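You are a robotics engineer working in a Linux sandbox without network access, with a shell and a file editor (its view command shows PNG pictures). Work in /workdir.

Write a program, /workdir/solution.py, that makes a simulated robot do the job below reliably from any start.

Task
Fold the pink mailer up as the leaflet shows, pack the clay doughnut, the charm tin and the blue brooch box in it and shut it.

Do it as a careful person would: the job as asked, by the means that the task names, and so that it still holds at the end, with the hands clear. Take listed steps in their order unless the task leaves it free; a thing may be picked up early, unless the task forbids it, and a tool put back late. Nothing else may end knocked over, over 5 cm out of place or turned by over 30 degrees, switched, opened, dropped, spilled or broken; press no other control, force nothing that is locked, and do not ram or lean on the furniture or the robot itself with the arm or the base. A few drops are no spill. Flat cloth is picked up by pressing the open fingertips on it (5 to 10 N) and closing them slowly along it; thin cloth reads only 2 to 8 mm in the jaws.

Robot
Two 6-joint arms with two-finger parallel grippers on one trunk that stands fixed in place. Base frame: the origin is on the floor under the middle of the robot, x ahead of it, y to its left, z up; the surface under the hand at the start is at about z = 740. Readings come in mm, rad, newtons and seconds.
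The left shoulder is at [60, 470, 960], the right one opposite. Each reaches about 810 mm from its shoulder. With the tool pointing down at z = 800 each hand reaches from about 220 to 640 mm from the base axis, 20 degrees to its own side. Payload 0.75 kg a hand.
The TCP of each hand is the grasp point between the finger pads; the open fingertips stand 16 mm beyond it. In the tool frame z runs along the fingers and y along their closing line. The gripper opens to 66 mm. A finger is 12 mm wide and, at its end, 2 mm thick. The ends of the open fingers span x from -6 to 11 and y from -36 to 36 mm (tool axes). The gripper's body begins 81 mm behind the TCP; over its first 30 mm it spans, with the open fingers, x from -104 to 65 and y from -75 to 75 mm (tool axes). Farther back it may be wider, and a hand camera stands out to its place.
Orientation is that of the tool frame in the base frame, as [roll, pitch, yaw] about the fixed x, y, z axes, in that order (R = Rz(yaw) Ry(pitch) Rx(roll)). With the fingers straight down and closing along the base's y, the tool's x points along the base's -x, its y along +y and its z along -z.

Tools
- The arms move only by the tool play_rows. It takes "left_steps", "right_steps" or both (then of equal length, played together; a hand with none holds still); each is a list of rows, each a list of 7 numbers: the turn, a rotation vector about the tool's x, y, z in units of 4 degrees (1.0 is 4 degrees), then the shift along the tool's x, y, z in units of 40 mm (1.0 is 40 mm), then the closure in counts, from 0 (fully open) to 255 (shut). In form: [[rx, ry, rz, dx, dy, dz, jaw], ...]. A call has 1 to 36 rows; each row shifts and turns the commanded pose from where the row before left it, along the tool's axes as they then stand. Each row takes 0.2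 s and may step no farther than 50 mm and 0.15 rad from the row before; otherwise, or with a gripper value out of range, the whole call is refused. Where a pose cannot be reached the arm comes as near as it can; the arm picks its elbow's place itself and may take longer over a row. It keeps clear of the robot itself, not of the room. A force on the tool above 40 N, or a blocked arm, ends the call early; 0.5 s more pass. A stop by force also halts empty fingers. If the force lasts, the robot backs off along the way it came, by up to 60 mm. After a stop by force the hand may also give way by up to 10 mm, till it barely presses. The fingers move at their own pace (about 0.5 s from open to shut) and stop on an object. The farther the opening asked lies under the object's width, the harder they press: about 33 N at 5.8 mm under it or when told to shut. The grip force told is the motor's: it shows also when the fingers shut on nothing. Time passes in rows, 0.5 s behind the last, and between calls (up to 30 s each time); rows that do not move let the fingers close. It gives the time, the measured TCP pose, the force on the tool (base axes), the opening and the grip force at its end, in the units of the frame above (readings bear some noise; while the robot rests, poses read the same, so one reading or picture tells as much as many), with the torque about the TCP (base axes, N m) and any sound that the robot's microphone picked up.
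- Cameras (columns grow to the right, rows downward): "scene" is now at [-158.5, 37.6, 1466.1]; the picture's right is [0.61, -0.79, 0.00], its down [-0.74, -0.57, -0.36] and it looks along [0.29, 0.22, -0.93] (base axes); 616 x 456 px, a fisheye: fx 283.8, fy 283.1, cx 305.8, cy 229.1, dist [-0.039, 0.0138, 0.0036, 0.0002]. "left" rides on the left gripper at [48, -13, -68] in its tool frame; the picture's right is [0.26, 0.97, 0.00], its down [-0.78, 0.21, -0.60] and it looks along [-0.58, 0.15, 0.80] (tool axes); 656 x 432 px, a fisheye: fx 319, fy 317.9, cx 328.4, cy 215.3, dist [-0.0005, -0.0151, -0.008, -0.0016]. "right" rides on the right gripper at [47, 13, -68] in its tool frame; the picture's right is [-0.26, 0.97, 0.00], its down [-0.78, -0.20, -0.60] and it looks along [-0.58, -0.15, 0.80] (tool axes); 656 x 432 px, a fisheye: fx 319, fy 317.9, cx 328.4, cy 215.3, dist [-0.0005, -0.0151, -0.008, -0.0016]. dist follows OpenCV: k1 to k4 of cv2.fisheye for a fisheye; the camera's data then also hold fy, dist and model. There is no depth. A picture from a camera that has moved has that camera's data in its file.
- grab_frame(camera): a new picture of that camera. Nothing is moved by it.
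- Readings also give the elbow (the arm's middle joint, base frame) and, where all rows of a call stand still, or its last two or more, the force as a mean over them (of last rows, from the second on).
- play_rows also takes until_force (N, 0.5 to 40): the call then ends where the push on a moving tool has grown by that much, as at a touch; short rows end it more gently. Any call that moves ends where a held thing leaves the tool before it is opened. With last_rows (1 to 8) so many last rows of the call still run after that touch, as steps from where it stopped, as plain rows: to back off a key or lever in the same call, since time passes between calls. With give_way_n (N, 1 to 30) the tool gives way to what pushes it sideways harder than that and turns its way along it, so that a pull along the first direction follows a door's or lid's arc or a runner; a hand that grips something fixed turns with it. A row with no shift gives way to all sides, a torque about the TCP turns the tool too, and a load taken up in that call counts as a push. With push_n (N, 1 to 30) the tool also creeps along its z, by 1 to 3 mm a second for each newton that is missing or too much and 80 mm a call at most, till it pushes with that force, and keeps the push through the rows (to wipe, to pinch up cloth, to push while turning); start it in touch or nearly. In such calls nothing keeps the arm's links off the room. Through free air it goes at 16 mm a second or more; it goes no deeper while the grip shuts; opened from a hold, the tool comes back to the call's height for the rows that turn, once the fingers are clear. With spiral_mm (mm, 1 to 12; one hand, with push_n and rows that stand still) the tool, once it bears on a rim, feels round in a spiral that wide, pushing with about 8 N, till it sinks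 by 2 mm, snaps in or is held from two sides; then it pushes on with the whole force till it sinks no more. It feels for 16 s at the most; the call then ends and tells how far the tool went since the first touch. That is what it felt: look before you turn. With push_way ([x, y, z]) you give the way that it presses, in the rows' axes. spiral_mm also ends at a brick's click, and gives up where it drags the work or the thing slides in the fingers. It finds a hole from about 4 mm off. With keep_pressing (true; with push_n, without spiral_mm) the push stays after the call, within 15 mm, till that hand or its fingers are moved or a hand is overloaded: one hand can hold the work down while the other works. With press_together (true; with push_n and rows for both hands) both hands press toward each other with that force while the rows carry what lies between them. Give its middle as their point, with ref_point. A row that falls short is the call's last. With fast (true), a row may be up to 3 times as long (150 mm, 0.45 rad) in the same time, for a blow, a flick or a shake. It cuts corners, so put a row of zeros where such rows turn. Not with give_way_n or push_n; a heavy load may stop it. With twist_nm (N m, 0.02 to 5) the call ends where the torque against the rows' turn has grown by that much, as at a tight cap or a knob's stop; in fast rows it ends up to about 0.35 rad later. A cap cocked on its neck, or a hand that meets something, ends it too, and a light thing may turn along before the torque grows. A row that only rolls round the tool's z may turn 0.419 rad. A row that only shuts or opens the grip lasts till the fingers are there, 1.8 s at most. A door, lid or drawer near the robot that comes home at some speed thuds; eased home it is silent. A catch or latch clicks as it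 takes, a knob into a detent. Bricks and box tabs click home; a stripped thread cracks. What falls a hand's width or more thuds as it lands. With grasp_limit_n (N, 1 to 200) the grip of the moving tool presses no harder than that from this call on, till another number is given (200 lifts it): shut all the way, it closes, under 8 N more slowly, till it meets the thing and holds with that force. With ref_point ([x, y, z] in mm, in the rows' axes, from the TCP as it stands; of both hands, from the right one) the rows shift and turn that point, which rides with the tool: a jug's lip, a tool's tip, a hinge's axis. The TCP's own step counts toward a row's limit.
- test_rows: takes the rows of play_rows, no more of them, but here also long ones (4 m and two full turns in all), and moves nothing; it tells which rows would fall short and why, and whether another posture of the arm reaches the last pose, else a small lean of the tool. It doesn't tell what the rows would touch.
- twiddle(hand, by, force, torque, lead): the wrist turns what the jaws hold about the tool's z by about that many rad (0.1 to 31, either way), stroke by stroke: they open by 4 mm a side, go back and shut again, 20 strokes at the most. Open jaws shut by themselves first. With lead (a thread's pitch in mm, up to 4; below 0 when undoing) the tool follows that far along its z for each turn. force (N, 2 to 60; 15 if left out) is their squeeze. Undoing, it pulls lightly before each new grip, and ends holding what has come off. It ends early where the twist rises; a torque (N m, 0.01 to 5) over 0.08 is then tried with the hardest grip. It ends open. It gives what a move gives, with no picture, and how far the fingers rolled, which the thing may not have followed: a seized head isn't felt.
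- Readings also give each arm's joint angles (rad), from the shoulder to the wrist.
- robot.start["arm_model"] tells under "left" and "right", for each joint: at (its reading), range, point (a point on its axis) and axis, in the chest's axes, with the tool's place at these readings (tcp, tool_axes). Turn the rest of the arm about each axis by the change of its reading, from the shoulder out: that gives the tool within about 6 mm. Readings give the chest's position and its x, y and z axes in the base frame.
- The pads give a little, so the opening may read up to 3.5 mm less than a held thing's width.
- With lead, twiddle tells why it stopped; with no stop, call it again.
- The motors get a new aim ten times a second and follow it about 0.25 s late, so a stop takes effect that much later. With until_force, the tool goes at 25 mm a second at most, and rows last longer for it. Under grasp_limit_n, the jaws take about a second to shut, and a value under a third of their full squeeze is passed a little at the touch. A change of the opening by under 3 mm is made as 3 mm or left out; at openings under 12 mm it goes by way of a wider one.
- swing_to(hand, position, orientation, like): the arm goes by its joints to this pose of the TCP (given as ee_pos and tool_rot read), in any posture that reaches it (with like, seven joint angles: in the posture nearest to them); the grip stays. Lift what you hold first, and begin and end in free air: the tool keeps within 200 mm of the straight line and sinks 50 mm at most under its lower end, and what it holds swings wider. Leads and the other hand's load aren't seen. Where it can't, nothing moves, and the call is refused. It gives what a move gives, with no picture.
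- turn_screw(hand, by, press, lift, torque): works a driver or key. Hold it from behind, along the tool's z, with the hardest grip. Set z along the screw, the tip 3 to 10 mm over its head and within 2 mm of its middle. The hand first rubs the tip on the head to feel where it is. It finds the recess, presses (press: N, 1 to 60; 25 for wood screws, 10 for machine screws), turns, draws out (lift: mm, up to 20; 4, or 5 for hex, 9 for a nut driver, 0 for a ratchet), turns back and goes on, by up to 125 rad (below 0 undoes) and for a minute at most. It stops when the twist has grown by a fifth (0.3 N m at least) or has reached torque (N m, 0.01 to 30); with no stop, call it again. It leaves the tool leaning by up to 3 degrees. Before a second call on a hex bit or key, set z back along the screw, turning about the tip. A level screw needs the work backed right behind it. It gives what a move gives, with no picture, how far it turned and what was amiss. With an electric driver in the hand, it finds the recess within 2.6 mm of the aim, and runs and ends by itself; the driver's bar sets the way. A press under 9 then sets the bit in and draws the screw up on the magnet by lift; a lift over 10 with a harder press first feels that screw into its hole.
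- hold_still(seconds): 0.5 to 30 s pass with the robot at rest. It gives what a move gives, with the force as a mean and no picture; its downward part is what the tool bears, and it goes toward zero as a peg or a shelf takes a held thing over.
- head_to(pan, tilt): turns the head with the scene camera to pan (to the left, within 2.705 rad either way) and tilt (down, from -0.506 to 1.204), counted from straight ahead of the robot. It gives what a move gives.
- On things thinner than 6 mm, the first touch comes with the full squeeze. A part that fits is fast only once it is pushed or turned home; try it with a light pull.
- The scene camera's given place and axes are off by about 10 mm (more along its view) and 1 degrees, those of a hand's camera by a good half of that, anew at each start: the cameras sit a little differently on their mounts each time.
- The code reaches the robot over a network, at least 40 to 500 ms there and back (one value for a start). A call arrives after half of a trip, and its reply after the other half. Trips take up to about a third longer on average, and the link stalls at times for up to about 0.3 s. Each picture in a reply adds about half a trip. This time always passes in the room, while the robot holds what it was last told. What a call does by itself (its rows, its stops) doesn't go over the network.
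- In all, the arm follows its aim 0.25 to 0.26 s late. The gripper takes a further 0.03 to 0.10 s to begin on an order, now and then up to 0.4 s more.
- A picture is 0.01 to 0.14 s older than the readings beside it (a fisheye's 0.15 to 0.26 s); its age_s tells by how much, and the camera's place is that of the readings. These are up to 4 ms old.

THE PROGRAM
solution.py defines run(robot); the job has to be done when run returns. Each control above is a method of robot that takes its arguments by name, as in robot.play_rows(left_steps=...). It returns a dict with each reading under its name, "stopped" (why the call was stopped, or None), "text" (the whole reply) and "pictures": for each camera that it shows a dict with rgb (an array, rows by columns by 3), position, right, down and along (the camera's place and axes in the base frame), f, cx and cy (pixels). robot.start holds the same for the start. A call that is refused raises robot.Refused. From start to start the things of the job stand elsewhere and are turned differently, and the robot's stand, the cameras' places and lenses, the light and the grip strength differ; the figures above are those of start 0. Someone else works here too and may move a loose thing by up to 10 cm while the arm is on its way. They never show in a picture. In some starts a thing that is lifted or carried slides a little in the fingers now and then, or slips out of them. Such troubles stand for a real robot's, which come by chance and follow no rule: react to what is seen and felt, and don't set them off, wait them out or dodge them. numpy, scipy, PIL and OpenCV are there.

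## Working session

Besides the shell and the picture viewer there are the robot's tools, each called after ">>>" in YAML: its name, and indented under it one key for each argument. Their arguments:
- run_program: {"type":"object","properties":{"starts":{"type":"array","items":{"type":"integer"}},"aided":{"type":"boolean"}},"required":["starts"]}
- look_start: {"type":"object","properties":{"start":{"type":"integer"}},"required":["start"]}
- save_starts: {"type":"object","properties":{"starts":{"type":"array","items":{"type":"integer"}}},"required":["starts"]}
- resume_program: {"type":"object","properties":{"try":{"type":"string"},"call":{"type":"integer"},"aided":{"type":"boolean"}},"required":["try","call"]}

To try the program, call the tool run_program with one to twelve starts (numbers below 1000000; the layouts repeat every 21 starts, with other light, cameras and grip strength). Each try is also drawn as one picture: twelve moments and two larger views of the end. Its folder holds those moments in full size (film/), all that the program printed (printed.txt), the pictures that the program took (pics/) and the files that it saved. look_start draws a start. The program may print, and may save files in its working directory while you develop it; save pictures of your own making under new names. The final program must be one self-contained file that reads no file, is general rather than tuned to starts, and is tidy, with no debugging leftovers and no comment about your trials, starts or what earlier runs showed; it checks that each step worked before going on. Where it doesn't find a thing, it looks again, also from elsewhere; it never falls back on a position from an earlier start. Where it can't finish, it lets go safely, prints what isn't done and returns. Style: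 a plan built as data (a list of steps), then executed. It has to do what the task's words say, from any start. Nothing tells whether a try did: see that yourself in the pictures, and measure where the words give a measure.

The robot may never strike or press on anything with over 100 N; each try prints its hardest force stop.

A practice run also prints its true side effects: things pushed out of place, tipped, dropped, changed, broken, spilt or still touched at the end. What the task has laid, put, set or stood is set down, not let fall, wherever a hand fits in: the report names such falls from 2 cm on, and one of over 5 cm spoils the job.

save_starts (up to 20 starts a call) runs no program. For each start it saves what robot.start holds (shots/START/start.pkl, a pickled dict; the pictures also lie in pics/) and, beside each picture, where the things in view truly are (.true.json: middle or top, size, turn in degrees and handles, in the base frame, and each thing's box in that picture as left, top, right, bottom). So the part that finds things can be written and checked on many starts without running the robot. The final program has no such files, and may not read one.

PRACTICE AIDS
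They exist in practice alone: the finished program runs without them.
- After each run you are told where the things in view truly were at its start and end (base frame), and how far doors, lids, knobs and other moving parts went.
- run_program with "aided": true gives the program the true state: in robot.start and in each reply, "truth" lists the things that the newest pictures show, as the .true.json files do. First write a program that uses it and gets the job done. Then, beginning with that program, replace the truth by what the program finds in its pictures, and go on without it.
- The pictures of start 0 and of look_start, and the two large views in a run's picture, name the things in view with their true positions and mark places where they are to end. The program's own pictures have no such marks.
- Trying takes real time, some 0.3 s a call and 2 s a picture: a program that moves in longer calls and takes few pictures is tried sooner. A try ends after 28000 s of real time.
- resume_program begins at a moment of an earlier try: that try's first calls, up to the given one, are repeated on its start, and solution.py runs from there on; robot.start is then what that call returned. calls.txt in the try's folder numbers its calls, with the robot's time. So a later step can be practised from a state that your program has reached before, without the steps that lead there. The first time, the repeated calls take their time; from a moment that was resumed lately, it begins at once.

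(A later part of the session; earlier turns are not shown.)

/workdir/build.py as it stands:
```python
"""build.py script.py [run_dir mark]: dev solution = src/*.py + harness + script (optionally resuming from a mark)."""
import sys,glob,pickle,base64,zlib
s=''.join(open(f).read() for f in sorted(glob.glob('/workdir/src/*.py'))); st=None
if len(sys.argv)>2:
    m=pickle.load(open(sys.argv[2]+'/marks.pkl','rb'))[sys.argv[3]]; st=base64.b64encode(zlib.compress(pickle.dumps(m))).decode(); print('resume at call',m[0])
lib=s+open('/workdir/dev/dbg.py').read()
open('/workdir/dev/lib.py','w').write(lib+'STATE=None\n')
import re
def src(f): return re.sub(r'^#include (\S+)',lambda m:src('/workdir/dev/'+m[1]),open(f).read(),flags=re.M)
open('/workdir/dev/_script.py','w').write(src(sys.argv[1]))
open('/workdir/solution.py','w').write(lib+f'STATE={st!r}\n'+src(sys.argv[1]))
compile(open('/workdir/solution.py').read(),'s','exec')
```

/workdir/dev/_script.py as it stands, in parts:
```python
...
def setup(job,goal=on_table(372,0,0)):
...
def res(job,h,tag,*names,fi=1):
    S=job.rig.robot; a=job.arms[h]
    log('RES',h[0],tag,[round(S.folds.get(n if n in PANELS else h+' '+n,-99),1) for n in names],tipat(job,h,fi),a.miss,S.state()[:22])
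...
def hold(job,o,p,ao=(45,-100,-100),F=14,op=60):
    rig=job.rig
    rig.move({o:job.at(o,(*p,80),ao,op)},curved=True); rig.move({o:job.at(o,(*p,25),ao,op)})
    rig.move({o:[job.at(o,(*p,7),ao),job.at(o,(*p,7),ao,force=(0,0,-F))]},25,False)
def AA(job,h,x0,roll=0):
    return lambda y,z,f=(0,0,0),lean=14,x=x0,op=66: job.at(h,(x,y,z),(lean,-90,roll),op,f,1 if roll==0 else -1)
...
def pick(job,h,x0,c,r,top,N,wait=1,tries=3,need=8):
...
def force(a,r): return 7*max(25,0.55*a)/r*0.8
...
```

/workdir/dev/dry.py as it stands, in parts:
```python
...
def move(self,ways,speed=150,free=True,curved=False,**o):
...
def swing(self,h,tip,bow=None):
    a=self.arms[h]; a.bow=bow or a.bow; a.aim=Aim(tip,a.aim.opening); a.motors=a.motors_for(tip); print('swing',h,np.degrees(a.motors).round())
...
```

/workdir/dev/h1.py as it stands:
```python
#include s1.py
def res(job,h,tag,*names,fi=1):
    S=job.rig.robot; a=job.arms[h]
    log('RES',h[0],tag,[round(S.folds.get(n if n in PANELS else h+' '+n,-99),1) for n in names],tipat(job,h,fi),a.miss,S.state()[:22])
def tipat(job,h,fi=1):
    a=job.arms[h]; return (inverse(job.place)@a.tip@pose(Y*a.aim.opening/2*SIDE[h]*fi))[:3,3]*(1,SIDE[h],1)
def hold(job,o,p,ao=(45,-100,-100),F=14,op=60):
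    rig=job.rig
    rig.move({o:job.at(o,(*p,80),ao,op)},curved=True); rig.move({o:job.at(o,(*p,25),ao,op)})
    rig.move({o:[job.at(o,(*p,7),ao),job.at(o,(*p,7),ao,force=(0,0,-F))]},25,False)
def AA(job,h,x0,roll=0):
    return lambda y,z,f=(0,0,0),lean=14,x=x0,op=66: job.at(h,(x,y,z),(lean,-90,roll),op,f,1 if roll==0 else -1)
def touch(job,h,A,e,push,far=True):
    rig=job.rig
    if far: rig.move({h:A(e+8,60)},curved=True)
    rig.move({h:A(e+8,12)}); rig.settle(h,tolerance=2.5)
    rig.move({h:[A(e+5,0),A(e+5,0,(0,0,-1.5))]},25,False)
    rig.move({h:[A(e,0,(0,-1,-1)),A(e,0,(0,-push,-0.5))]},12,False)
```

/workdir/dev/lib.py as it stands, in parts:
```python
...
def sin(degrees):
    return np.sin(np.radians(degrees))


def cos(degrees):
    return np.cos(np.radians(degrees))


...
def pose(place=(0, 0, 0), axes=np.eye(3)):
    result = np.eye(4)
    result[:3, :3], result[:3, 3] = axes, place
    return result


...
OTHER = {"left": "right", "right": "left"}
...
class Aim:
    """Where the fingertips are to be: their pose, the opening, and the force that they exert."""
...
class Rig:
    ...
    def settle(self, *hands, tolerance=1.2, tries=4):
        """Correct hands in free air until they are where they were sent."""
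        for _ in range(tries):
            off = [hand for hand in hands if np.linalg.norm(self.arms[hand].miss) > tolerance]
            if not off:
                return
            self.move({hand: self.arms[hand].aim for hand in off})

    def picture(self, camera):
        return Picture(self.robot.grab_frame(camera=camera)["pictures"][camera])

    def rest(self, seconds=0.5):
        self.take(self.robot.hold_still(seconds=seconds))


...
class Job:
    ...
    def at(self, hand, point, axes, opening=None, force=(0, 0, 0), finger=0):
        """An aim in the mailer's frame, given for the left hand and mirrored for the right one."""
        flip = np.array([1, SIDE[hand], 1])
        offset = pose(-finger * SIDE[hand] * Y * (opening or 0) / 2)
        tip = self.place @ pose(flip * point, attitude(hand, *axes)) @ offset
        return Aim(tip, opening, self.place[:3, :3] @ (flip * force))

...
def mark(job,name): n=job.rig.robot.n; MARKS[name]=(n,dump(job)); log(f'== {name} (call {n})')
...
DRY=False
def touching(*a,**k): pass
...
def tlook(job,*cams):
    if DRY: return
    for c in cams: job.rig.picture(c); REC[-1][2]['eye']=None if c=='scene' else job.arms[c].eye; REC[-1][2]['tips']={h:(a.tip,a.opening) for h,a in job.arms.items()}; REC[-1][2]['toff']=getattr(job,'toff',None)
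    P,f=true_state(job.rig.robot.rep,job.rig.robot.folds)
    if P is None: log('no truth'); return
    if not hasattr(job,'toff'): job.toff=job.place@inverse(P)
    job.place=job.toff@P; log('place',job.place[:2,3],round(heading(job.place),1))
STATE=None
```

>>> resume_program:
  try: "021_start13"
  call: 60
  aided: true

```text
start 13: the program ran to its end; ended at 144 s after 23 calls; force stops 0; side effects: mailer is still touched; mailer left front ear is still touched; picture: runs/022_start13/film.png
truly, at the start (base frame, mm): pink mailer middle [334.0, 77.0, 741.0], turned -100.0 degrees; clay doughnut middle [431.0, -231.0, 749.0], turned 68.0 degrees; pink mailer inside top [338.0, 76.0, 743.0], turned -100.0 degrees; charm tin middle [610.0, -134.0, 750.0], turned -156.0 degrees; blue brooch box middle [458.0, 366.0, 750.0], turned 113.0 degrees; pink mailer left outer wall middle [354.0, 190.0, 741.0], turned to -0.0 degrees (shut 90.0, open 0.0); pink mailer left front ear middle [272.0, 198.0, 741.0], turned to -0.0 degrees (shut 90.0, open 0.0); pink mailer right inner wall middle [305.0, -95.0, 741.0], turned to 0.0 degrees (shut 90.0, open 0.0); pink mailer right wall top middle [310.0, -66.0, 741.0], turned to 0.0 degrees (shut 90.0, open 0.0); pink mailer left wall top middle [359.0, 219.0, 741.0], turned to 0.0 degrees (shut 90.0, open 0.0); pink mailer right outer wall middle [315.0, -37.0, 741.0], turned to -0.0 degrees (shut 90.0, open 0.0); pink mailer right back ear middle [396.0, -45.0, 741.0], turned to 0.0 degrees (shut 90.0, open 0.0); pink mailer front wall middle [253.0, 91.0, 741.0], turned to 0.0 degrees (shut 90.0, open 0.0); pink mailer left inner wall middle [364.0, 248.0, 741.0], turned to 0.0 degrees (shut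 90.0, open 0.0); pink mailer left back ear middle [433.0, 171.0, 741.0], turned to 0.0 degrees (shut 90.0, open 0.0); pink mailer back wall middle [416.0, 63.0, 741.0], turned to -0.0 degrees (shut 90.0, open 0.0)
truly, at the end (base frame, mm): pink mailer middle [380.0, 1.0, 741.0], turned -89.0 degrees; clay doughnut middle [431.0, -231.0, 749.0], turned 68.0 degrees; pink mailer inside top [384.0, 1.0, 743.0], turned -89.0 degrees; charm tin middle [610.0, -134.0, 750.0], turned -156.0 degrees; pink mailer left front ear middle [298.0, 103.0, 758.0], turned to 42.4 degrees (shut 90.0, open 0.0); pink mailer back wall middle [464.0, 2.0, 742.0], turned to 0.0 degrees (shut 90.0, open 0.0); pink mailer left outer wall middle [379.0, 116.0, 742.0], turned to 0.0 degrees (shut 90.0, open 0.0); pink mailer left back ear middle [461.0, 111.0, 742.0], turned to 0.0 degrees (shut 90.0, open 0.0); pink mailer front wall middle [298.0, 0.0, 742.0], turned to -0.0 degrees (shut 90.0, open 0.0); pink mailer left wall top middle [379.0, 146.0, 742.0], turned to 0.1 degrees (shut 90.0, open 0.0); pink mailer left inner wall middle [378.0, 175.0, 742.0], turned to -0.0 degrees (shut 90.0, open 0.0); pink mailer lid middle [545.0, 3.0, 742.0], turned to -0.0 degrees (shut 90.0, open 0.0); pink mailer right outer wall middle [382.0, -114.0, 742.0], turned to 0.0 degrees (shut 90.0, open 0.0); pink mailer right back ear middle [463.0, -108.0, 742.0], turned to 0.0 degrees (shut 90.0, open 0.0); pink mailer left lid wing middle [545.0, 99.0, 742.0], turned to 0.0 degrees (shut 90.0, open 0.0); pink mailer right wall top middle [382.0, -144.0, 742.0], turned to -0.1 degrees (shut 90.0, open 0.0)
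truly, parts that move: pink mailer left outer wall turns from 90 (shut) to 0 (open) degrees: -0 at the start, -0 to -0 on the way, 0 at the end; pink mailer left front ear turns from 90 (shut) to 0 (open) degrees: -0 at the start, -0 to 71.9 on the way, 42.4 at the end; pink mailer right inner wall turns from 90 (shut) to 0 (open) degrees: 0 at the start, 0 to 0.1 on the way, 0.1 at the end; pink mailer right wall top turns from 90 (shut) to 0 (open) degrees: 0 at the start, -0.1 to 0 on the way, -0.1 at the end; pink mailer left wall top turns from 90 (shut) to 0 (open) degrees: 0 at the start, 0 to 0.1 on the way, 0.1 at the end; pink mailer right outer wall turns from 90 (shut) to 0 (open) degrees: -0 at the start, -0 to -0 on the way, 0 at the end; pink mailer right back ear turns from 90 (shut) to 0 (open) degrees: 0 at the start, 0 to 0 on the way, 0 at the end; pink mailer front wall turns from 90 (shut) to 0 (open) degrees: 0 at the start, 0 to 7.5 on the way, -0 at the end
```

```bash
cd /workdir; grep -hE "RES|Trouble" runs/022_start13/log.txt | cut -c7-110 | sed 's/M\[.*//'; cat dev/an15.py; python3 dev/an15.py runs/022_start13 left 74 83
```

```text
top28 y0 135.9 z0 2.3 [28.4] [-79.8 129.3  26.9] [ 0.3  1.4 -2.4] 
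   out [8.8] [-81.1 145.8   6.4] [-1.   0.9 -0.5] 
   in [11.8] [-80.8 131.1   4.5] [-1.  -3.8  2.3] 
   UP [18.3] [-81.3 124.8  12.5] [-1.4 -0.   1.1] 
F1 low [0.1, 25.0] [-97.   95.3   5. ] [1.1 0.2 0.4] 
ear lift 10 [4.1, 32.1] [-98.1  96.6  11.2] [ 0.5  1.6 -0.5] 
ear lift 20 [7.5, 54.1] [-96.1  95.7  20.2] [2.1 0.9 1.6] 
ear lift 30 [4.7, 62.1] [-90.7  98.2  27.7] [5.7 3.5 2.6] 
ear lift 45 [2.9, 71.9] [-78.4  97.5  37. ] [13.   3.   3.5] 
ear lift 58 [2.3, 70.8] [-65.8 101.2  44.1] [19.3  6.7  4.7] 
+3 [2.2, 71.6] [-64.7 100.9  45.5] [20.4  6.5  6.1] 
down [-0.0, 42.4] [-99.1  96.2  11.3] [-0.5  1.1  1. ] 
 not DRY and rig.robot.folds[N[0]]<10: raise Trouble('wall')
ath>.Trouble: wall
import sys; sys.path.insert(0,'dev')
from lib import *
np.set_printoptions(precision=2)
def est(rep,h):
    tcp=pose(rep[h+'_ee_pos'],Rotation.from_euler('xyz',rep[h+'_tool_rot']).as_matrix()); q=joints(h,tcp); _,p,a=chain(h,q)
    tau=np.cross(a,tcp[:3,3]-p)@np.array(rep[h+'_wrist_force'])/1000+a@np.array(rep[h+'_torque'])
    J=np.cross(a,carry(tcp,TIP)-p)/1000; w=1/np.array([.25,2.5,1.5,.25,.17,5])
    return tau,np.linalg.lstsq(J*w[:,None],tau*w,rcond=None)[0]
d,h=sys.argv[1:3]; lo,hi=map(int,sys.argv[3:5]); L={l.split()[0]:l for l in open(d+'/log.txt') if l[0].isdigit()}
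for n,name,kw,rep in pickle.load(open(d+'/rec.pkl','rb')):
    if lo<=n<=hi and h+'_ee_pos' in rep: t,f=est(rep,h); l=L[str(n)]; print(n,t,f.round(1),l[l.index('M['):].strip()[:60])
74 [ 0.17 -1.35 -0.97 -0.2   0.32  0.07] [ 0.8 -0.5  2. ] M[380, 1, 741]a1 Lfe=18
76 [ 0.01 -0.39  1.25  0.41  0.3   0.04] [-2.7  5.   3.9] M[380, 1, 741]a1 Lfe=25
77 [ 0.95  2.82  0.24 -0.17 -1.27  0.03] [ 2.9 -0.9 -6.9] M[380, 1, 741]a1 front=4 Lfe=32
78 [ 0.04  3.66  1.2   0.12 -1.27 -0.05] [ 1.  -1.7 -8.1] M[380, 1, 741]a1 front=8 Lfe=54
79 [-0.42  2.97  1.98  0.46 -0.81 -0.06] [-1.6  0.9 -5. ] M[380, 1, 741]a1 front=5 Lfe=62
80 [-0.17  2.84  2.15  0.48 -0.81 -0.02] [-1.5  1.9 -4.5] M[380, 1, 741]a1 front=3 Lfe=72
81 [-0.06  2.09  1.62  0.35 -0.56 -0.02] [-1.1  1.5 -3.1] M[380, 1, 741]a1 front=2 Lfe=71
82 [ 0.01  2.36  1.46  0.32 -0.72 -0.01] [-0.5  0.9 -4.2] M[380, 1, 741]a1 front=2 Lfe=72
83 [ 0.02 -0.39  0.99  0.3  -0.07  0.06] [-1.6  3.1  1.1] M[380, 1, 741]a1 Lfe=42
```

```bash
cd /workdir
cat >> dev/h2.py <<'E'
def rehold(job,o,p,ao,F,z=25):
    rig=job.rig; a=job.arms[o].aim
    rig.move({o:[Aim(a.tip),Aim(pose((z+5)*Z)@a.tip),job.at(o,(*p,z+7),ao)]},120)
    rig.move({o:[job.at(o,(*p,7),ao),job.at(o,(*p,7),ao,force=(0,0,-F))]},40,False)
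def under_wall(job,h,s,N,hp,ao,F):
    rig=job.rig; o=OTHER[h]; A=AA(job,h,s*80)
    rehold(job,o,(s*40,120),ao,12); tlook(job,h)
    rig.move({h:[A(122,7,(0,-0.5,0),58,s*85),A(106,6,(0,-0.5,0),58,s*92),A(70,6,(0,-0.5,0),58,s*99)]},40,False); res(job,h,'F1 low',*N,o+' outer')
    rehold(job,o,hp,ao,F,35); res(job,h,'held',*N); tlook(job,h,o)
E
cat > dev/s13.py <<'E'
#include h2.py
def front(job):
    rig=job.rig; h,o='left','right'; ao=(45,-100,-100); hp=(0,-30)
    hold(job,o,(0,-20),op=0,F=16); pick(job,h,-80,85,52.7,28,('front ear',))
    A=AA(job,h,-80); N=('front','front ear','back'); mark(job,'under')
    under_wall(job,h,-1,N,hp,ao,20); mark(job,'deep')
    def W(a,r=43,y=70):
        F=min(force(a,r),7*a/r)
        return A(y,1.5+r*sin(a)-1.5*cos(a)+(2 if a>90 else 0),(F*sin(a),0,F*cos(a)),58,-56.5-r*cos(a)-9*sin(a))
    def H(a): return job.at(o,(*hp,7),ao,force=(-0.5*force(a,44)*sin(a),0,-20))
    for a in (15,25,40,55,70,85,100):
        rig.move({h:[W(a-7),W(a)],o:[H(a-7),H(a)]},40,False); res(job,h,f'wall {a} ff{job.arms[h].aim.force}',*N); touching(job,o,{'front':a},a)
    rig.picture('right'); rig.rest(10); res(job,h,'+10',*N)
    p=W(30); p.force*=0
    rig.move({h:[W(85),p],o:H(0)},40,False); res(job,h,'rest',*N)
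    rig.move({h:[A(150,25,lean=58,x=-100),A(170,100,lean=30,x=0)]}); res(job,h,'rest',*N)
    tlook(job,'left','right','scene'); mark(job,'front')
def script(job):
    if not STATE and not DRY: setup(job)
    tlook(job,'scene'); front(job)
E
python3 build.py dev/s13.py runs/021_start13 flat; python3 dev/dry.py dev/_script.py runs/021_start13 flat | uniq | cut -c1-100
```

```text
resume at call 60
   15 r floor/tip+:1 floor/tip-:1
   25 r floor/tip+:1 floor/tip-:1
   40 r floor/tip+:1 floor/tip-:1
   55 r floor/tip+:1 floor/tip-:1
   70 r floor/tip+:1 floor/tip-:1
   85 r floor/tip+:1 floor/tip-:1 front/rail:3
   100 r floor/tip+:1 floor/tip-:1 front/rail:3
```

>>> resume_program:
  try: "021_start13"
  call: 60
  aided: true

```text
start 13: the program ran to its end; ended at 167 s after 36 calls; force stops 0; side effects: mailer is still touched; picture: runs/023_start13/film.png
truly, at the start (base frame, mm): pink mailer middle [334.0, 77.0, 741.0], turned -100.0 degrees; clay doughnut middle [431.0, -231.0, 749.0], turned 68.0 degrees; pink mailer inside top [338.0, 76.0, 743.0], turned -100.0 degrees; charm tin middle [610.0, -134.0, 750.0], turned -156.0 degrees; blue brooch box middle [458.0, 366.0, 750.0], turned 113.0 degrees; pink mailer left outer wall middle [354.0, 190.0, 741.0], turned to -0.0 degrees (shut 90.0, open 0.0); pink mailer left front ear middle [272.0, 198.0, 741.0], turned to -0.0 degrees (shut 90.0, open 0.0); pink mailer right inner wall middle [305.0, -95.0, 741.0], turned to 0.0 degrees (shut 90.0, open 0.0); pink mailer right wall top middle [310.0, -66.0, 741.0], turned to 0.0 degrees (shut 90.0, open 0.0); pink mailer left wall top middle [359.0, 219.0, 741.0], turned to 0.0 degrees (shut 90.0, open 0.0); pink mailer right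 outer wall middle [315.0, -37.0, 741.0], turned to -0.0 degrees (shut 90.0, open 0.0); pink mailer right back ear middle [396.0, -45.0, 741.0], turned to 0.0 degrees (shut 90.0, open 0.0); pink mailer front wall middle [253.0, 91.0, 741.0], turned to 0.0 degrees (shut 90.0, open 0.0); pink mailer left inner wall middle [364.0, 248.0, 741.0], turned to 0.0 degrees (shut 90.0, open 0.0); pink mailer left back ear middle [433.0, 171.0, 741.0], turned to 0.0 degrees (shut 90.0, open 0.0); pink mailer back wall middle [416.0, 63.0, 741.0], turned to -0.0 degrees (shut 90.0, open 0.0)
truly, at the end (base frame, mm): pink mailer middle [383.0, 2.0, 741.0], turned -91.0 degrees; clay doughnut middle [431.0, -231.0, 749.0], turned 68.0 degrees; pink mailer inside top [387.0, 2.0, 743.0], turned -91.0 degrees; charm tin middle [610.0, -134.0, 750.0], turned -156.0 degrees; blue brooch box middle [458.0, 366.0, 750.0], turned 113.0 degrees; pink mailer front wall middle [314.0, 3.0, 764.0], turned to 61.3 degrees (shut 90.0, open 0.0); pink mailer back wall middle [466.0, 1.0, 742.0], turned to 0.0 degrees (shut 90.0, open 0.0); pink mailer left outer wall middle [384.0, 117.0, 741.0], turned to -0.0 degrees (shut 90.0, open 0.0); pink mailer left front ear middle [321.0, 112.0, 767.0], turned to 15.5 degrees (shut 90.0, open 0.0); pink mailer left back ear middle [466.0, 111.0, 742.0], turned to 0.0 degrees (shut 90.0, open 0.0); pink mailer left wall top middle [385.0, 147.0, 742.0], turned to 1.3 degrees (shut 90.0, open 0.0); pink mailer left inner wall middle [385.0, 176.0, 742.0], turned to -0.0 degrees (shut 90.0, open 0.0); pink mailer right outer wall middle [381.0, -113.0, 742.0], turned to 0.7 degrees (shut 90.0, open 0.0); pink mailer right front ear middle [313.0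, -106.0, 764.0], turned to 1.2 degrees (shut 90.0, open 0.0); pink mailer right back ear middle [463.0, -108.0, 742.0], turned to 1.3 degrees (shut 90.0, open 0.0); pink mailer lid middle [547.0, 0.0, 742.0], turned to 0.4 degrees (shut 90.0, open 0.0)
truly, parts that move: pink mailer left outer wall turns from 90 (shut) to 0 (open) degrees: -0 at the start, -2.7 to 0.3 on the way, -0 at the end; pink mailer left front ear turns from 90 (shut) to 0 (open) degrees: -0 at the start, -0 to 32.8 on the way, 15.5 at the end; pink mailer right inner wall turns from 90 (shut) to 0 (open) degrees: 0 at the start, 0 to 0.1 on the way, 0.1 at the end; pink mailer right wall top turns from 90 (shut) to 0 (open) degrees: 0 at the start, -0.1 to 0.6 on the way, 0.6 at the end; pink mailer left wall top turns from 90 (shut) to 0 (open) degrees: 0 at the start, 0 to 2.3 on the way, 1.3 at the end; pink mailer right outer wall turns from 90 (shut) to 0 (open) degrees: -0 at the start, -0 to 3.7 on the way, 0.7 at the end; pink mailer right back ear turns from 90 (shut) to 0 (open) degrees: 0 at the start, 0 to 3.5 on the way, 1.3 at the end; pink mailer front wall turns from 90 (shut) to 0 (open) degrees: 0 at the start, 0 to 105.7 on the way, 61.3 at the end
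```

```bash
cd /workdir; grep -hE "RES|Trouble|==" runs/023_start13/log.txt | cut -c1-150; python3 dev/an15.py runs/023_start13 left 78 97
```

```text
RES l top28 y0 136.4 z0 1.9 [29.3] [-77.3 130.3  27.4] [ 2.9  1.9 -1.9] M[379, 2, 741]a-1 Lfe=
RES l    out [9.1] [-80.7 146.3   5.7] [-0.6  0.9 -1.4] M[379, 2, 741]a-1 Lfe=
RES l    in [10.4] [-79.  133.2   3.4] [ 1.  -2.2  1.1] M[379, 2, 741]a-1 Lfe=
RES l    UP [19.1] [-81.9 124.9  11.9] [-1.8 -0.3  0.7] M[379, 2, 741]a-1 Lfe=
== under (call 74)
RES l F1 low [0.4, 22.5, 0.4, 3.7] [-99.1  69.7   5.6] [-0.  -0.3 -0.4] M[379, 3, 747]a0t4 Lfe
RES l held [14.6, 31.1, 0.0] [-99.   70.2   3.4] [ 0.3  0.  -2.7] M[380, 2, 741]a0 front
== deep (call 82)
RES l wall 15 ff[0.6 0.  2.4] [14.6, 30.6, 0.0] [-100.9   74.2    5.5] [ 0.2  3.9 -5.9] M[380, 2, 741]a0 front
RES l wall 25 ff[1.4 0.  3. ] [22.8, 31.9, 0.0] [-99.4  75.   11.3] [ 0.8  4.7 -7.2] M[380, 2, 741]a0 front
RES l wall 40 ff[2.1 0.  2.5] [37.9, 32.8, 0.0] [-95.4  76.4  20.8] [ 0.8  6.  -7.5] M[380, 2, 741]a0 front
RES l wall 55 ff[3.2 0.  2.3] [57.2, 30.8, 0.0] [-85.9  76.5  29.5] [ 3.6  6.1 -6.6] M[380, 2, 741]a0 front
RES l wall 70 ff[4.7 0.  1.7] [79.6, 23.4, 0.0] [-72.9  76.6  36.1] [ 7.8  6.3 -5.5] M[380, 2, 741]a0 front
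RES l wall 85 ff[6.1 0.  0.5] [96.7, 19.5, 0.0] [-60.8  77.2  40.4] [ 9.6  6.9 -4.1] M[380, 2, 741]a0 front
RES l wall 100 ff[ 7.1  0.  -1.2] [101.3, 19.3, 0.0] [-57.2  77.   41. ] [ 2.3  6.4 -5.5] M[380, 2, 742]a0 front
RES l +10 [105.7, 16.1, 0.0] [-53.6  76.9  41.1] [ 5.9  6.4 -5.4] M[381, 2, 742]a0t1 fro
RES l rest [61.3, 15.5, 0.0] [-98.4  72.1  20.8] [ 0.1  1.9 -1. ] M[383, 2, 741]a-1 fron
RES l rest [61.3, 15.5, 0.0] [ -1.  171.2  97.2] [-0.9  1.2 -2.8] M[383, 2, 741]a-1 fron
== front (call 96)
== end (call 96)
78 [-0.22 -0.17  1.25  0.43  0.31  0.05] [-2.9  4.6  3.4] M[379, 3, 747]a0t4 Lfe=22 Rfe=4 Rbe=4 Ro=4
79 [-0.09 -0.49  0.32  0.17  0.34  0.05] [-1.4  2.3  2.8] M[380, 1, 751]a0t3 Lfe=19 Rfe=1 Rbe=1 Ro=1
80 [ 0.51  0.42  0.79  0.1  -0.05 -0.01] [-0.4  3.3  1.5] M[380, 2, 741]a0 front=15 Lfe=31 Rfe=1 Rbe=1 Ro=1
83 [ 0.76  5.64  1.26 -0.07 -1.99 -0.05] [  3.3  -2.8 -12.3] M[380, 2, 741]a0 front=15 Lfe=31 Rfe=1 Rbe=1 Ro=1
84 [ 0.24  5.82  1.69  0.19 -2.14 -0.01] [  2.2  -3.1 -13.7] M[380, 2, 741]a0 front=23 Lfe=32 Rfe=1 Rbe=1 Ro=1
85 [-0.71  6.33  4.63  0.94 -1.77 -0.16] [ -3.    2.5 -10.7] M[380, 2, 741]a0 front=38 Lfe=33 Rfe=1 Rbe=1 Ro=1
86 [-1.06  5.31  4.54  0.96 -1.2  -0.2 ] [-4.   2.6 -8.2] M[380, 2, 741]a0 front=57 Lfe=31 Rfe=1 Rbe=1 Ro=1
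87 [-1.3   4.57  3.46  0.72 -0.77 -0.24] [-3.2  0.1 -7. ] M[380, 2, 741]a0 front=80 Lfe=23 Rfe=1 Rbe=1 Ro=1
88 [-2.49  0.42  2.59  0.78  1.03 -0.19] [-7.6  2.5  2.9] M[380, 2, 741]a0 front=97 Lfe=20 Rfe=1 Rbe=1 Ro=1
89 [-4.05 -0.89  5.23  1.41  1.94 -0.47] [-14.    6.7   6.3] M[380, 2, 742]a0 front=101 Lfe=19 Lo=-2 Lt=2 Rfe=1 Rbe=1 Ro=
91 [-4.1  -0.42  3.48  1.06  1.86 -0.33] [-11.6   2.6   4.9] M[381, 2, 742]a0t1 front=106 Lfe=16 Lo=-3 Lt=2 Rfe=1 Rbe=1 R
92 [ 0.03 -1.31 -1.01 -0.19  0.3   0.03] [ 0.7 -1.2  1.4] M[383, 2, 741]a-1 front=61 Lfe=16 Lt=1 Rfe=1 Rbe=1 Ro=1
93 [-0.76  0.25  2.14  0.2   1.05 -0.02] [-4.7  2.4  0. ] M[383, 2, 741]a-1 front=61 Lfe=16 Lt=1 Rfe=1 Rbe=1 Ro=1
```

```bash
cd /workdir
cat > dev/h3.py <<'E'
#include h2.py
def raise_wall(job,s,top,hp,ao,F=20,f0={}):
    rig=job.rig; h,o='left','right'; w='front' if s<0 else 'back'; N=(w,w+' ear','lid'); A=AA(job,h,s*80)
    pick(job,h,s*80,85,52.7,28,(w+' ear',))
    under_wall(job,h,s,N,hp,ao,F)
    def W(a,k=1,r=43,y=70):
        f=k*np.interp(a,(0,12,30,55,80,105),(0,7,7,5,5,8))
        return A(y,1.5+r*sin(a)-1.5*cos(a),(-s*f*sin(a),0,f*cos(a)),58,s*(56.5+r*cos(a)+9*sin(a)))
    def H(a): return job.at(o,(*hp,7),ao,force=(-0.5*W(a).force[0],0,-F))
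    for a in np.linspace(20,top,4):
        rig.move({h:[W(a-8),W(a)],o:[H(a-8),H(a)]},40,False); res(job,h,f'wall {a:.0f}',*N)
    touching(job,o,{w:a,**f0},a); touching(job,h,{w:a,w:a,**f0},a)
    rig.rest(5); res(job,h,'+5',*N)
    rig.move({h:[W(top*0.75,0.5),W(top*0.25,0)],o:H(0)},60,False)
    rig.move({h:[A(150,top/5+3,lean=58,x=s*100),A(170,70,lean=30,x=s*70)]}); res(job,h,'rest',*N)
    tlook(job,'left')
def set_wall(job,s,most,a0=None,f0={}):
    rig=job.rig; h='left'; w='front' if s<0 else 'back'; N=(w,w+' ear','lid','wing')
    if not DRY: a0=rig.robot.folds[w]
    def G(a,op=0,V=0,r=44,y=72,lean=52):
        return job.at(h,(s*(56.5+r*cos(a)),y,1.5+r*sin(a)),(lean,-90,-90,s*(90-np.clip(a,50,131))),op,(0,0,-V))
    rig.move({h:G(a0+6,36,y=150,r=105)},curved=True); tlook(job,h)
    if not DRY: a0=rig.robot.folds[w]
    rig.move({h:G(a0+6,36,y=150,r=105)}); rig.move({h:G(a0+8,36)},80); touching(job,h,{w:a0,**f0},'in'); rig.settle(h,tolerance=2); res(job,h,'around',*N)
    a1=max(a0,46); rig.move({h:[G(a1,20),G(a1),G(a1),G(a1)]},40,False); res(job,h,'grip',*N); tlook(job,h)
    V=lambda a:np.interp(a,(a1,90,135,160),(3,7,12,16))
    for a in np.linspace(a1,most,7)[1:]:
        rig.move({h:[G(a-8,0,V(a-8)),G(a,0,V(a))]},40,False); res(job,h,f'twist {a:.0f}',*N)
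    touching(job,h,{w:a,**f0},a); tlook(job,'scene') if 0 else rig.picture('scene'); rig.rest(10); res(job,h,'+10',*N)
    rig.move({h:[G(a,0,v) for a,v in ((140,10),(125,6),(110,4),(95,2),(85,0))]},40,False); res(job,h,'back',*N)
    rig.move({h:[G(85,36),G(85,36),G(85,36,y=150,r=105)]},100,False); res(job,h,'rest',*N)
    tlook(job,'left','scene')
E
cat > dev/s14.py <<'E'
#include h3.py
def script(job):
    if not STATE and not DRY: setup(job)
    rig=job.rig; h,o='left','right'; ao=(45,-100,-100); tlook(job,'scene')
    hold(job,o,(0,-20),op=0,F=16)
    raise_wall(job,-1,100,(0,-30),ao)
    ao=(35,-90,-170); rehold(job,o,(0,-10),ao,16,40); touching(job,o,{'front':60})
    raise_wall(job,1,62,(15,-20),ao,22,{'front':60})
    rig.move({o:[job.at(o,(15,-20,7),ao),job.at(o,(0,0,70),ao),job.at(o,(-15,220,130),ao)]})
    T=job.at(h,(0,190,140),(45,-80,-90)); rig.move({h:T},curved=True); rig.swing(h,T.tip,-1); tlook(job,h,o); mark(job,'raised')
    set_wall(job,-1,158,60,{'back':33}); rig.move({h:job.at(h,(0,200,120),(52,-90,-90))})
    set_wall(job,1,152,33,{'front':88}); mark(job,'walls')
E
python3 build.py dev/s14.py runs/021_start13 flat; python3 dev/dry.py dev/_script.py runs/021_start13 flat | uniq | cut -c1-150
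```

```text
resume at call 60
   100.0 r floor/tip+:1 floor/tip-:1 front/rail:3
   100.0 l front/tip+:-2 Lfe/tip+:-6
    r floor/tip+:3 floor/tip-:3
rehold:84 {'rlee': -6}
rehold:85 {'rlee': -4}
rehold:84 {'rlee': -11}
   62.0 r floor/tip+:3 floor/tip-:3
   62.0 l back/tip+:-4 Lbe/tip+:-7 Lw/tip+:4
script:131 {'rlee': -9}
swing left [-25.   9. 125. 112. -40. -54.]
   in l 
set_wall:115 {'llee': 5}
set_wall:118 {'ltab': 0}
   158.0 l front/tip+:-4 front/tip-:-2 Lfe/tip+:-3 Lfe/tip-:-1 Lbe/rail:0 Lo/fin+:3 Li/eye:-0
set_wall:120 {'ltab': 6}
   in l Lw/tip+:-0 Lw/fin+:-5
set_wall:118 {'ltab': 5}
   152.0 l back/tip+:-1 back/tip-:-4 lid/tip+:2 lid/tip-:-4 Lbe/tip+:-1 Lbe/tip-:-3 Lw/tip+:4 Lw/tip-:-9 Lw/fin-:-10 Li/eye:3
```

```bash
cd /workdir; sed -i 's/(35,-90,-170)/(35,-90,-140)/' dev/s14.py; sed -i 's/np.clip(a,50,131)/np.clip(a,50,126)/' dev/h3.py; python3 build.py dev/s14.py runs/021_start13 flat; python3 dev/dry.py dev/_script.py runs/021_start13 flat | uniq | cut -c1-150 | grep -v " l "
```

```text
resume at call 60
   100.0 r floor/tip+:1 floor/tip-:1 front/rail:3
    r floor/tip+:2 floor/tip-:2
   62.0 r floor/tip+:2 floor/tip-:2 lid/eye:4
swing left [-25.   9. 125. 112. -40. -54.]
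set_wall:115 {'llee': 5}
set_wall:118 {'ltab': 4}
set_wall:120 {'ltab': 10}
set_wall:118 {'ltab': 8}
```

>>> resume_program:
  try: "021_start13"
  call: 60
  aided: true

```text
start 13: the program ran to its end; ended at 250 s after 85 calls; force stops 1, the hardest at 44 N; side effects: none; picture: runs/024_start13/film.png
truly, at the start (base frame, mm): pink mailer middle [334.0, 77.0, 741.0], turned -100.0 degrees; clay doughnut middle [431.0, -231.0, 749.0], turned 68.0 degrees; pink mailer inside top [338.0, 76.0, 743.0], turned -100.0 degrees; charm tin middle [610.0, -134.0, 750.0], turned -156.0 degrees; blue brooch box middle [458.0, 366.0, 750.0], turned 113.0 degrees; pink mailer left outer wall middle [354.0, 190.0, 741.0], turned to -0.0 degrees (shut 90.0, open 0.0); pink mailer left front ear middle [272.0, 198.0, 741.0], turned to -0.0 degrees (shut 90.0, open 0.0); pink mailer right inner wall middle [305.0, -95.0, 741.0], turned to 0.0 degrees (shut 90.0, open 0.0); pink mailer right wall top middle [310.0, -66.0, 741.0], turned to 0.0 degrees (shut 90.0, open 0.0); pink mailer left wall top middle [359.0, 219.0, 741.0], turned to 0.0 degrees (shut 90.0, open 0.0); pink mailer right outer wall middle [315.0, -37.0, 741.0], turned to -0.0 degrees (shut 90.0, open 0.0); pink mailer right back ear middle [396.0, -45.0, 741.0], turned to 0.0 degrees (shut 90.0, open 0.0); pink mailer front wall middle [253.0, 91.0, 741.0], turned to 0.0 degrees (shut 90.0, open 0.0); pink mailer left inner wall middle [364.0, 248.0, 741.0], turned to 0.0 degrees (shut 90.0, open 0.0); pink mailer left back ear middle [433.0, 171.0, 741.0], turned to 0.0 degrees (shut 90.0, open 0.0); pink mailer back wall middle [416.0, 63.0, 741.0], turned to -0.0 degrees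 (shut 90.0, open 0.0)
truly, at the end (base frame, mm): pink mailer middle [377.0, -36.0, 742.0], turned -93.0 degrees; clay doughnut middle [448.0, -240.0, 749.0], turned 64.0 degrees; pink mailer inside top [381.0, -37.0, 743.0], turned -93.0 degrees; charm tin middle [613.0, -145.0, 750.0], turned -155.0 degrees; blue brooch box middle [458.0, 366.0, 750.0], turned 113.0 degrees; pink mailer left lid wing middle [547.0, 50.0, 749.0], turned to 0.4 degrees (shut 90.0, open 0.0); pink mailer left back ear middle [464.0, 67.0, 750.0], turned to 15.2 degrees (shut 90.0, open 0.0); pink mailer right inner wall middle [366.0, -210.0, 742.0], turned to -0.0 degrees (shut 90.0, open 0.0); pink mailer right wall top middle [368.0, -181.0, 742.0], turned to 0.4 degrees (shut 90.0, open 0.0); pink mailer right front ear middle [304.0, -142.0, 766.0], turned to -5.9 degrees (shut 90.0, open 0.0); pink mailer lid middle [540.0, -46.0, 749.0], turned to -0.3 degrees (shut 90.0, open 0.0); pink mailer right outer wall middle [370.0, -151.0, 742.0], turned to 0.1 degrees (shut 90.0, open 0.0); pink mailer left wall top middle [385.0, 108.0, 742.0], turned to 1.1 degrees (shut 90.0, open 0.0); pink mailer left inner wall middle [387.0, 137.0, 743.0], turned to -0.0 degrees (shut 90.0, open 0.0); pink mailer left outer wall middle [383.0, 78.0, 742.0], turned to 0.3 degrees (shut 90.0, open 0.0); pink mailer tuck flap middle [618.0, -51.0, 754.0], turned to 0.0 degrees (shut 90.0, open 0.0)
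truly, parts that move: pink mailer left outer wall turns from 90 (shut) to 0 (open) degrees: -0 at the start, -3.2 to 0.8 on the way, 0.3 at the end; pink mailer left front ear turns from 90 (shut) to 0 (open) degrees: -0 at the start, -14.9 to 31.7 on the way, -2.4 at the end; pink mailer right inner wall turns from 90 (shut) to 0 (open) degrees: 0 at the start, 0 to 0.2 on the way, -0 at the end; pink mailer right wall top turns from 90 (shut) to 0 (open) degrees: 0 at the start, -0.1 to 0.8 on the way, 0.4 at the end; pink mailer left wall top turns from 90 (shut) to 0 (open) degrees: 0 at the start, 0 to 2.8 on the way, 1.1 at the end; pink mailer right outer wall turns from 90 (shut) to 0 (open) degrees: -0 at the start, -0 to 3.9 on the way, 0.1 at the end; pink mailer right back ear turns from 90 (shut) to 0 (open) degrees: 0 at the start, 0 to 3.6 on the way, 0.9 at the end; pink mailer front wall turns from 90 (shut) to 0 (open) degrees: 0 at the start, 0 to 144.6 on the way, 73.1 at the end
```

```bash
cd /workdir; grep -hE "RES|Trouble|==" runs/024_start13/log.txt | cut -c5-130
```

```text
l top28 y0 136.6 z0 2.2 [29.5] [-78.8 130.3  27.7] [ 1.2  1.7 -1.6] M[378, 2, 741]a-1 Lfe=
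l    out [9.2] [-80.5 146.2   6. ] [-0.5  0.6 -1. ] M[378, 2, 741]a-1 Lfe=
l    in [14.9] [-78.7 132.    5.4] [ 1.1 -3.6  3.3] M[379, 2, 741]a-1 Lfe=
l    UP [19.2] [-80.7 124.6  12.1] [-0.7 -0.7  0.9] M[379, 2, 741]a-1 Lfe=
l F1 low [0.3, 22.3, -99, 3.9] [-97.5  70.    6.4] [1.5 0.1 0.5] M[379, 2, 748]a0t4 Lfe
l held [14.6, 30.9, 0.5] [-97.7  70.5   3.6] [ 1.5  0.4 -2.4] M[379, 1, 741]a0 front
l wall 20 [32.4, 31.7, 0.5] [-93.8  72.4  13.6] [ 6.9  2.7 -1. ] M[379, 1, 741]a0 front
l wall 47 [58.6, 29.7, 0.5] [-84.7  75.3  28.9] [ 8.8  5.5 -2.8] M[379, 1, 741]a0 front
l wall 73 [87.7, 20.0, 0.5] [-67.7  75.7  41.7] [10.5  5.6 -0.6] M[379, 1, 741]a0 front
l wall 100 [104.5, 18.1, 0.5] [-54.2  75.2  43. ] [ 5.   5.  -1.3] M[379, 2, 742]a0t1 fro
l +5 [107.4, 15.7, 0.5] [-52.5  75.   43. ] [ 6.8  4.7 -1.2] M[380, 2, 743]a0t1 fro
l rest [61.0, 14.8, 0.5] [-69.9 172.1  70.3] [0.2 2.1 0.3] M[380, 2, 741]a0 front
l top28 y0 136.6 z0 2.1 [33.8] [ 81.  128.   30.6] [ 0.9 -0.5  1.4] M[379, 0, 741]a0 front
l    out [11.1] [ 79.1 145.    7.4] [-1.  -0.6  0.4] M[379, 0, 741]a0 front
l    in [25.4] [ 76.2 125.1   6.3] [ -4.4 -10.4   4.1] M[379, 0, 741]a0 front
l    UP [20.6] [ 75.3 120.9  11.3] [-4.9 -4.5 -0. ] M[379, 0, 741]a0 front
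l F1 low [1.2, 24.2, 0.2, 2.3] [100.9  76.3   3.5] [ 2.1  6.1 -2.6] M[384, 3, 745]a-1t3 ba
l held [14.5, 29.9, 0.0] [94.7 68.2  2.4] [-4.5 -2.  -3.7] M[380, -3, 741]a-1 fro
l wall 20 [20.3, 29.0, -0.0] [88.9 68.4  8.2] [-11.3  -1.3  -6.5] M[376, -10, 742]a-1t1 
l wall 34 [18.3, 28.6, -0.0] [83.4 70.6  5.2] [-13.4   0.6 -19.2] M[374, -11, 741]a0 fro
l wall 48 [16.2, 28.2, -0.0] [78.4 72.5  3. ] [-12.9   2.3 -29.7] M[374, -11, 741]a0 fro
l wall 62 [14.3, 31.3, -0.0] [71.9 75.7  2.9] [-11.6   5.4 -36.2] M[374, -11, 741]a0 fro
l +5 [13.9, 32.2, -0.0] [69.9 76.5  3.3] [-13.8   6.1 -35.9] M[373, -12, 741]a0 fro
l rest [5.6, 15.2, -0.3] [ 70.5 168.3  70.2] [ 0.4 -1.7  0.2] M[379, -16, 741]a-4 fr
aised (call 123)
l around [59.7, 14.7, -0.3, 0.1] [-55.6  71.7  49.5] [ 0.9 -0.5  0.4] M[377, -19, 742]a-4 fr
l grip [58.5, 8.7, -0.3, 0.1] [-78.9  73.1  39.2] [-0.2  1.1 -0.3] M[377, -19, 742]a-4 fr
l twist 76 [75.0, 9.3, -0.3, 0.1] [-67.6  72.3  43.7] [-0.5  0.3 -0.6] M[378, -20, 741]a-3 fr
l twist 92 [92.8, 8.3, -0.3, 0.1] [-54.   72.4  44.7] [ 0.6  0.3 -0.8] M[378, -20, 741]a-3 fr
l twist 109 [111.1, 6.5, -0.3, 0.1] [-40.3  72.2  42.1] [ 2.   0.  -1.1] M[378, -20, 742]a-3 fr
l twist 125 [131.9, 0.3, -0.3, 0.1] [-27.   72.5  33. ] [ 4.2  0.2 -4.4] M[378, -20, 742]a-3 fr
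l twist 142 [139.6, -4.1, -0.3, 0.1] [-21.7  71.4  28.6] [ 0.3 -0.6 -0.3] M[379, -22, 741]a-3 fr
l twist 158 [144.1, -13.5, -0.3, 0.1] [-13.3  67.1  26.1] [ 2.  -5.   8.1] M[384, -26, 741]a-4 fr
l +10 [135.5, -4.2, -0.3, 0.1] [-13.8  64.5  31. ] [ 1.4 -7.6 13. ] M[389, -29, 741]a-3 fr
l back [73.1, -2.4, -0.3, 0.1] [-55.6  58.5  81.7] [  3.8 -13.8  36.4] M[379, -37, 770]a-3t13
l rest [73.1, -2.4, -0.3, 0.1] [-43.9 140.  141.3] [  3.1 -10.5  33.9] M[377, -36, 742]a-3 fr
raise Trouble("a pose was out of reach")
_path>.Trouble: a pose was out of reach
nd (call 145)
```

```bash
cd /workdir; grep -E "^(10[6-9]|11[0-6]|13[3-9]) " runs/024_start13/log.txt | cut -c1-260 | sed 's/ M\[/\n      M[/'; ls runs/024_start13/film
```

```text
106 t189 L[101.1  58.6  31.4] miss[ 2.1  6.1 -2.6] F[-6  7  2] w66.0
      M[384, 3, 745]a-1t3 back=1 Lbe=24 Lt=1 Rfe=1 Rbe=2 Ro=2 Rt=1 
107 t192 R[15.1 19.3 40.8] miss[ 0.1 -0.7 -1.2] F[-6 -7  1] w0.0
      M[380, -4, 748]a-1t3 front=60 Lfe=15 Lbe=23 Lt=1 Rbe=2 Ro=2 
108 t194 R[16.  21.8  6.3] miss[ 1.   1.8 -0.7] F[ 2  1 22] w0.0
      M[380, -3, 741]a-1 front=60 back=14 Lfe=15 Lbe=30 Lt=1 Rbe=1 Ro=1 
111 t195 L[88.7 51.  36.2] miss[-11.3  -1.3  -6.5] F[ 12  -6 -18] w66.0 R[11.5 19.6  7.7] miss[-3.6 -0.3  0.7] F[ 2  5 14] w0.0
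      M[376, -10, 742]a-1t1 front=60 back=20 Lfe=15 Lbe=29 Lt=1 Rbe=1 
112 t196 L[83.8 52.8 33. ] miss[-13.4   0.6 -19.2] F[ 19  -8 -23] w66.0 R[ 9.1 19.2  6.3] miss[-5.9 -0.7 -0.7] F[ 1  6 16] w0.0
      M[374, -11, 741]a0 front=60 back=18 Lfe=15 Lbe=29 Lt=1 Rbe=1 
113 t198 L[79.1 54.5 30.7] miss[-12.9   2.3 -29.7] F[ 26 -10 -23] w66.0 R[ 9.  19.2  6.2] miss[-6.1 -0.7 -0.8] F[ 0  4 16] w0.0
      M[374, -11, 741]a0 front=60 back=16 Lfe=15 Lbe=28 Lt=1 Rbe=1 
114 t199 L[72.9 57.7 30.6] miss[-11.6   5.4 -36.2] F[ 27 -10 -26] w66.0 R[ 8.8 19.1  6.3] miss[-6.2 -0.8 -0.7] F[-1  4 16] w0.0
      M[374, -11, 741]a0 front=60 back=14 Lfe=15 Lbe=31 Lt=1 Rbe=1 
115 t205
      M[373, -12, 741]a0 front=60 back=14 Lfe=15 Lbe=32 Lt=1 Rbe=1 
116 t206 L[95.9 55.3 35.8] miss[-4.4  2.9 -3.7] F[-6  4  2] w66.0 R[15.6 12.8  6.3] miss[ 0.5 -7.2 -0.7] F[ 2  1 16] w0.0
      M[379, -16, 741]a-4 front=60 back=9 Lfe=15 Lbe=32 Lt=1 Rbe=1 
133 t234 L[-40.3  72.2  42.1] miss[ 2.   0.  -1.1] F[-7  7 18] w2.7
      M[378, -20, 742]a-3 front=111 back=5 Lfe=6 Lbe=15 Lt=1 Rfe=1 Rt=1 
134 t235 L[-27.   72.5  33. ] miss[ 4.2  0.2 -4.4] F[-5  4 16] w3.1
      M[378, -20, 742]a-3 front=132 back=5 Lbe=15 Lt=1 Rt=1 
135 t236 L[-21.7  71.4  28.6] miss[ 0.3 -0.6 -0.3] F[-9  9 25] w4.8
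      M[379, -22, 741]a-3 front=140 back=5 Lfe=-4 Lbe=15 Lt=1 Rfe=-4 Rt=1 
136 t237 L[-13.3  67.1  26.1] miss[ 2.  -5.   8.1] F[-11  10  34] w6.1
      M[384, -26, 741]a-4 front=144 back=4 Lfe=-14 Lbe=15 Lt=1 Rfe=-13 Rt=1 
138 t239
      M[389, -29, 741]a-3 front=136 back=4 Lfe=-4 Lbe=15 Lo=1 Lt=1 Rfe=-6 Rt=1 stops so far: 1, the hardest at 44 N stopped (left hand): the force on the tool passed its limit at 44 N (the readings are from after the stop); the commanded pose is now the mea
139 t242 L[-55.6  58.5  81.7] miss[  3.8 -13.8  36.4] F[ 4 -3 -4] w2.4
      M[379, -37, 770]a-3t13 front=73 back=7 Lfe=-2 Lbe=15 Lo=1 Lt=1 Rfe=-6 Rt=1 stops so far: 1, the hardest at 44 N 
00_103s.png
01_111s.png
02_119s.png
03_134s.png
04_149s.png
05_158s.png
06_177s.png
07_186s.png
08_208s.png
09_232s.png
10_238s.png
11_250s.png
```

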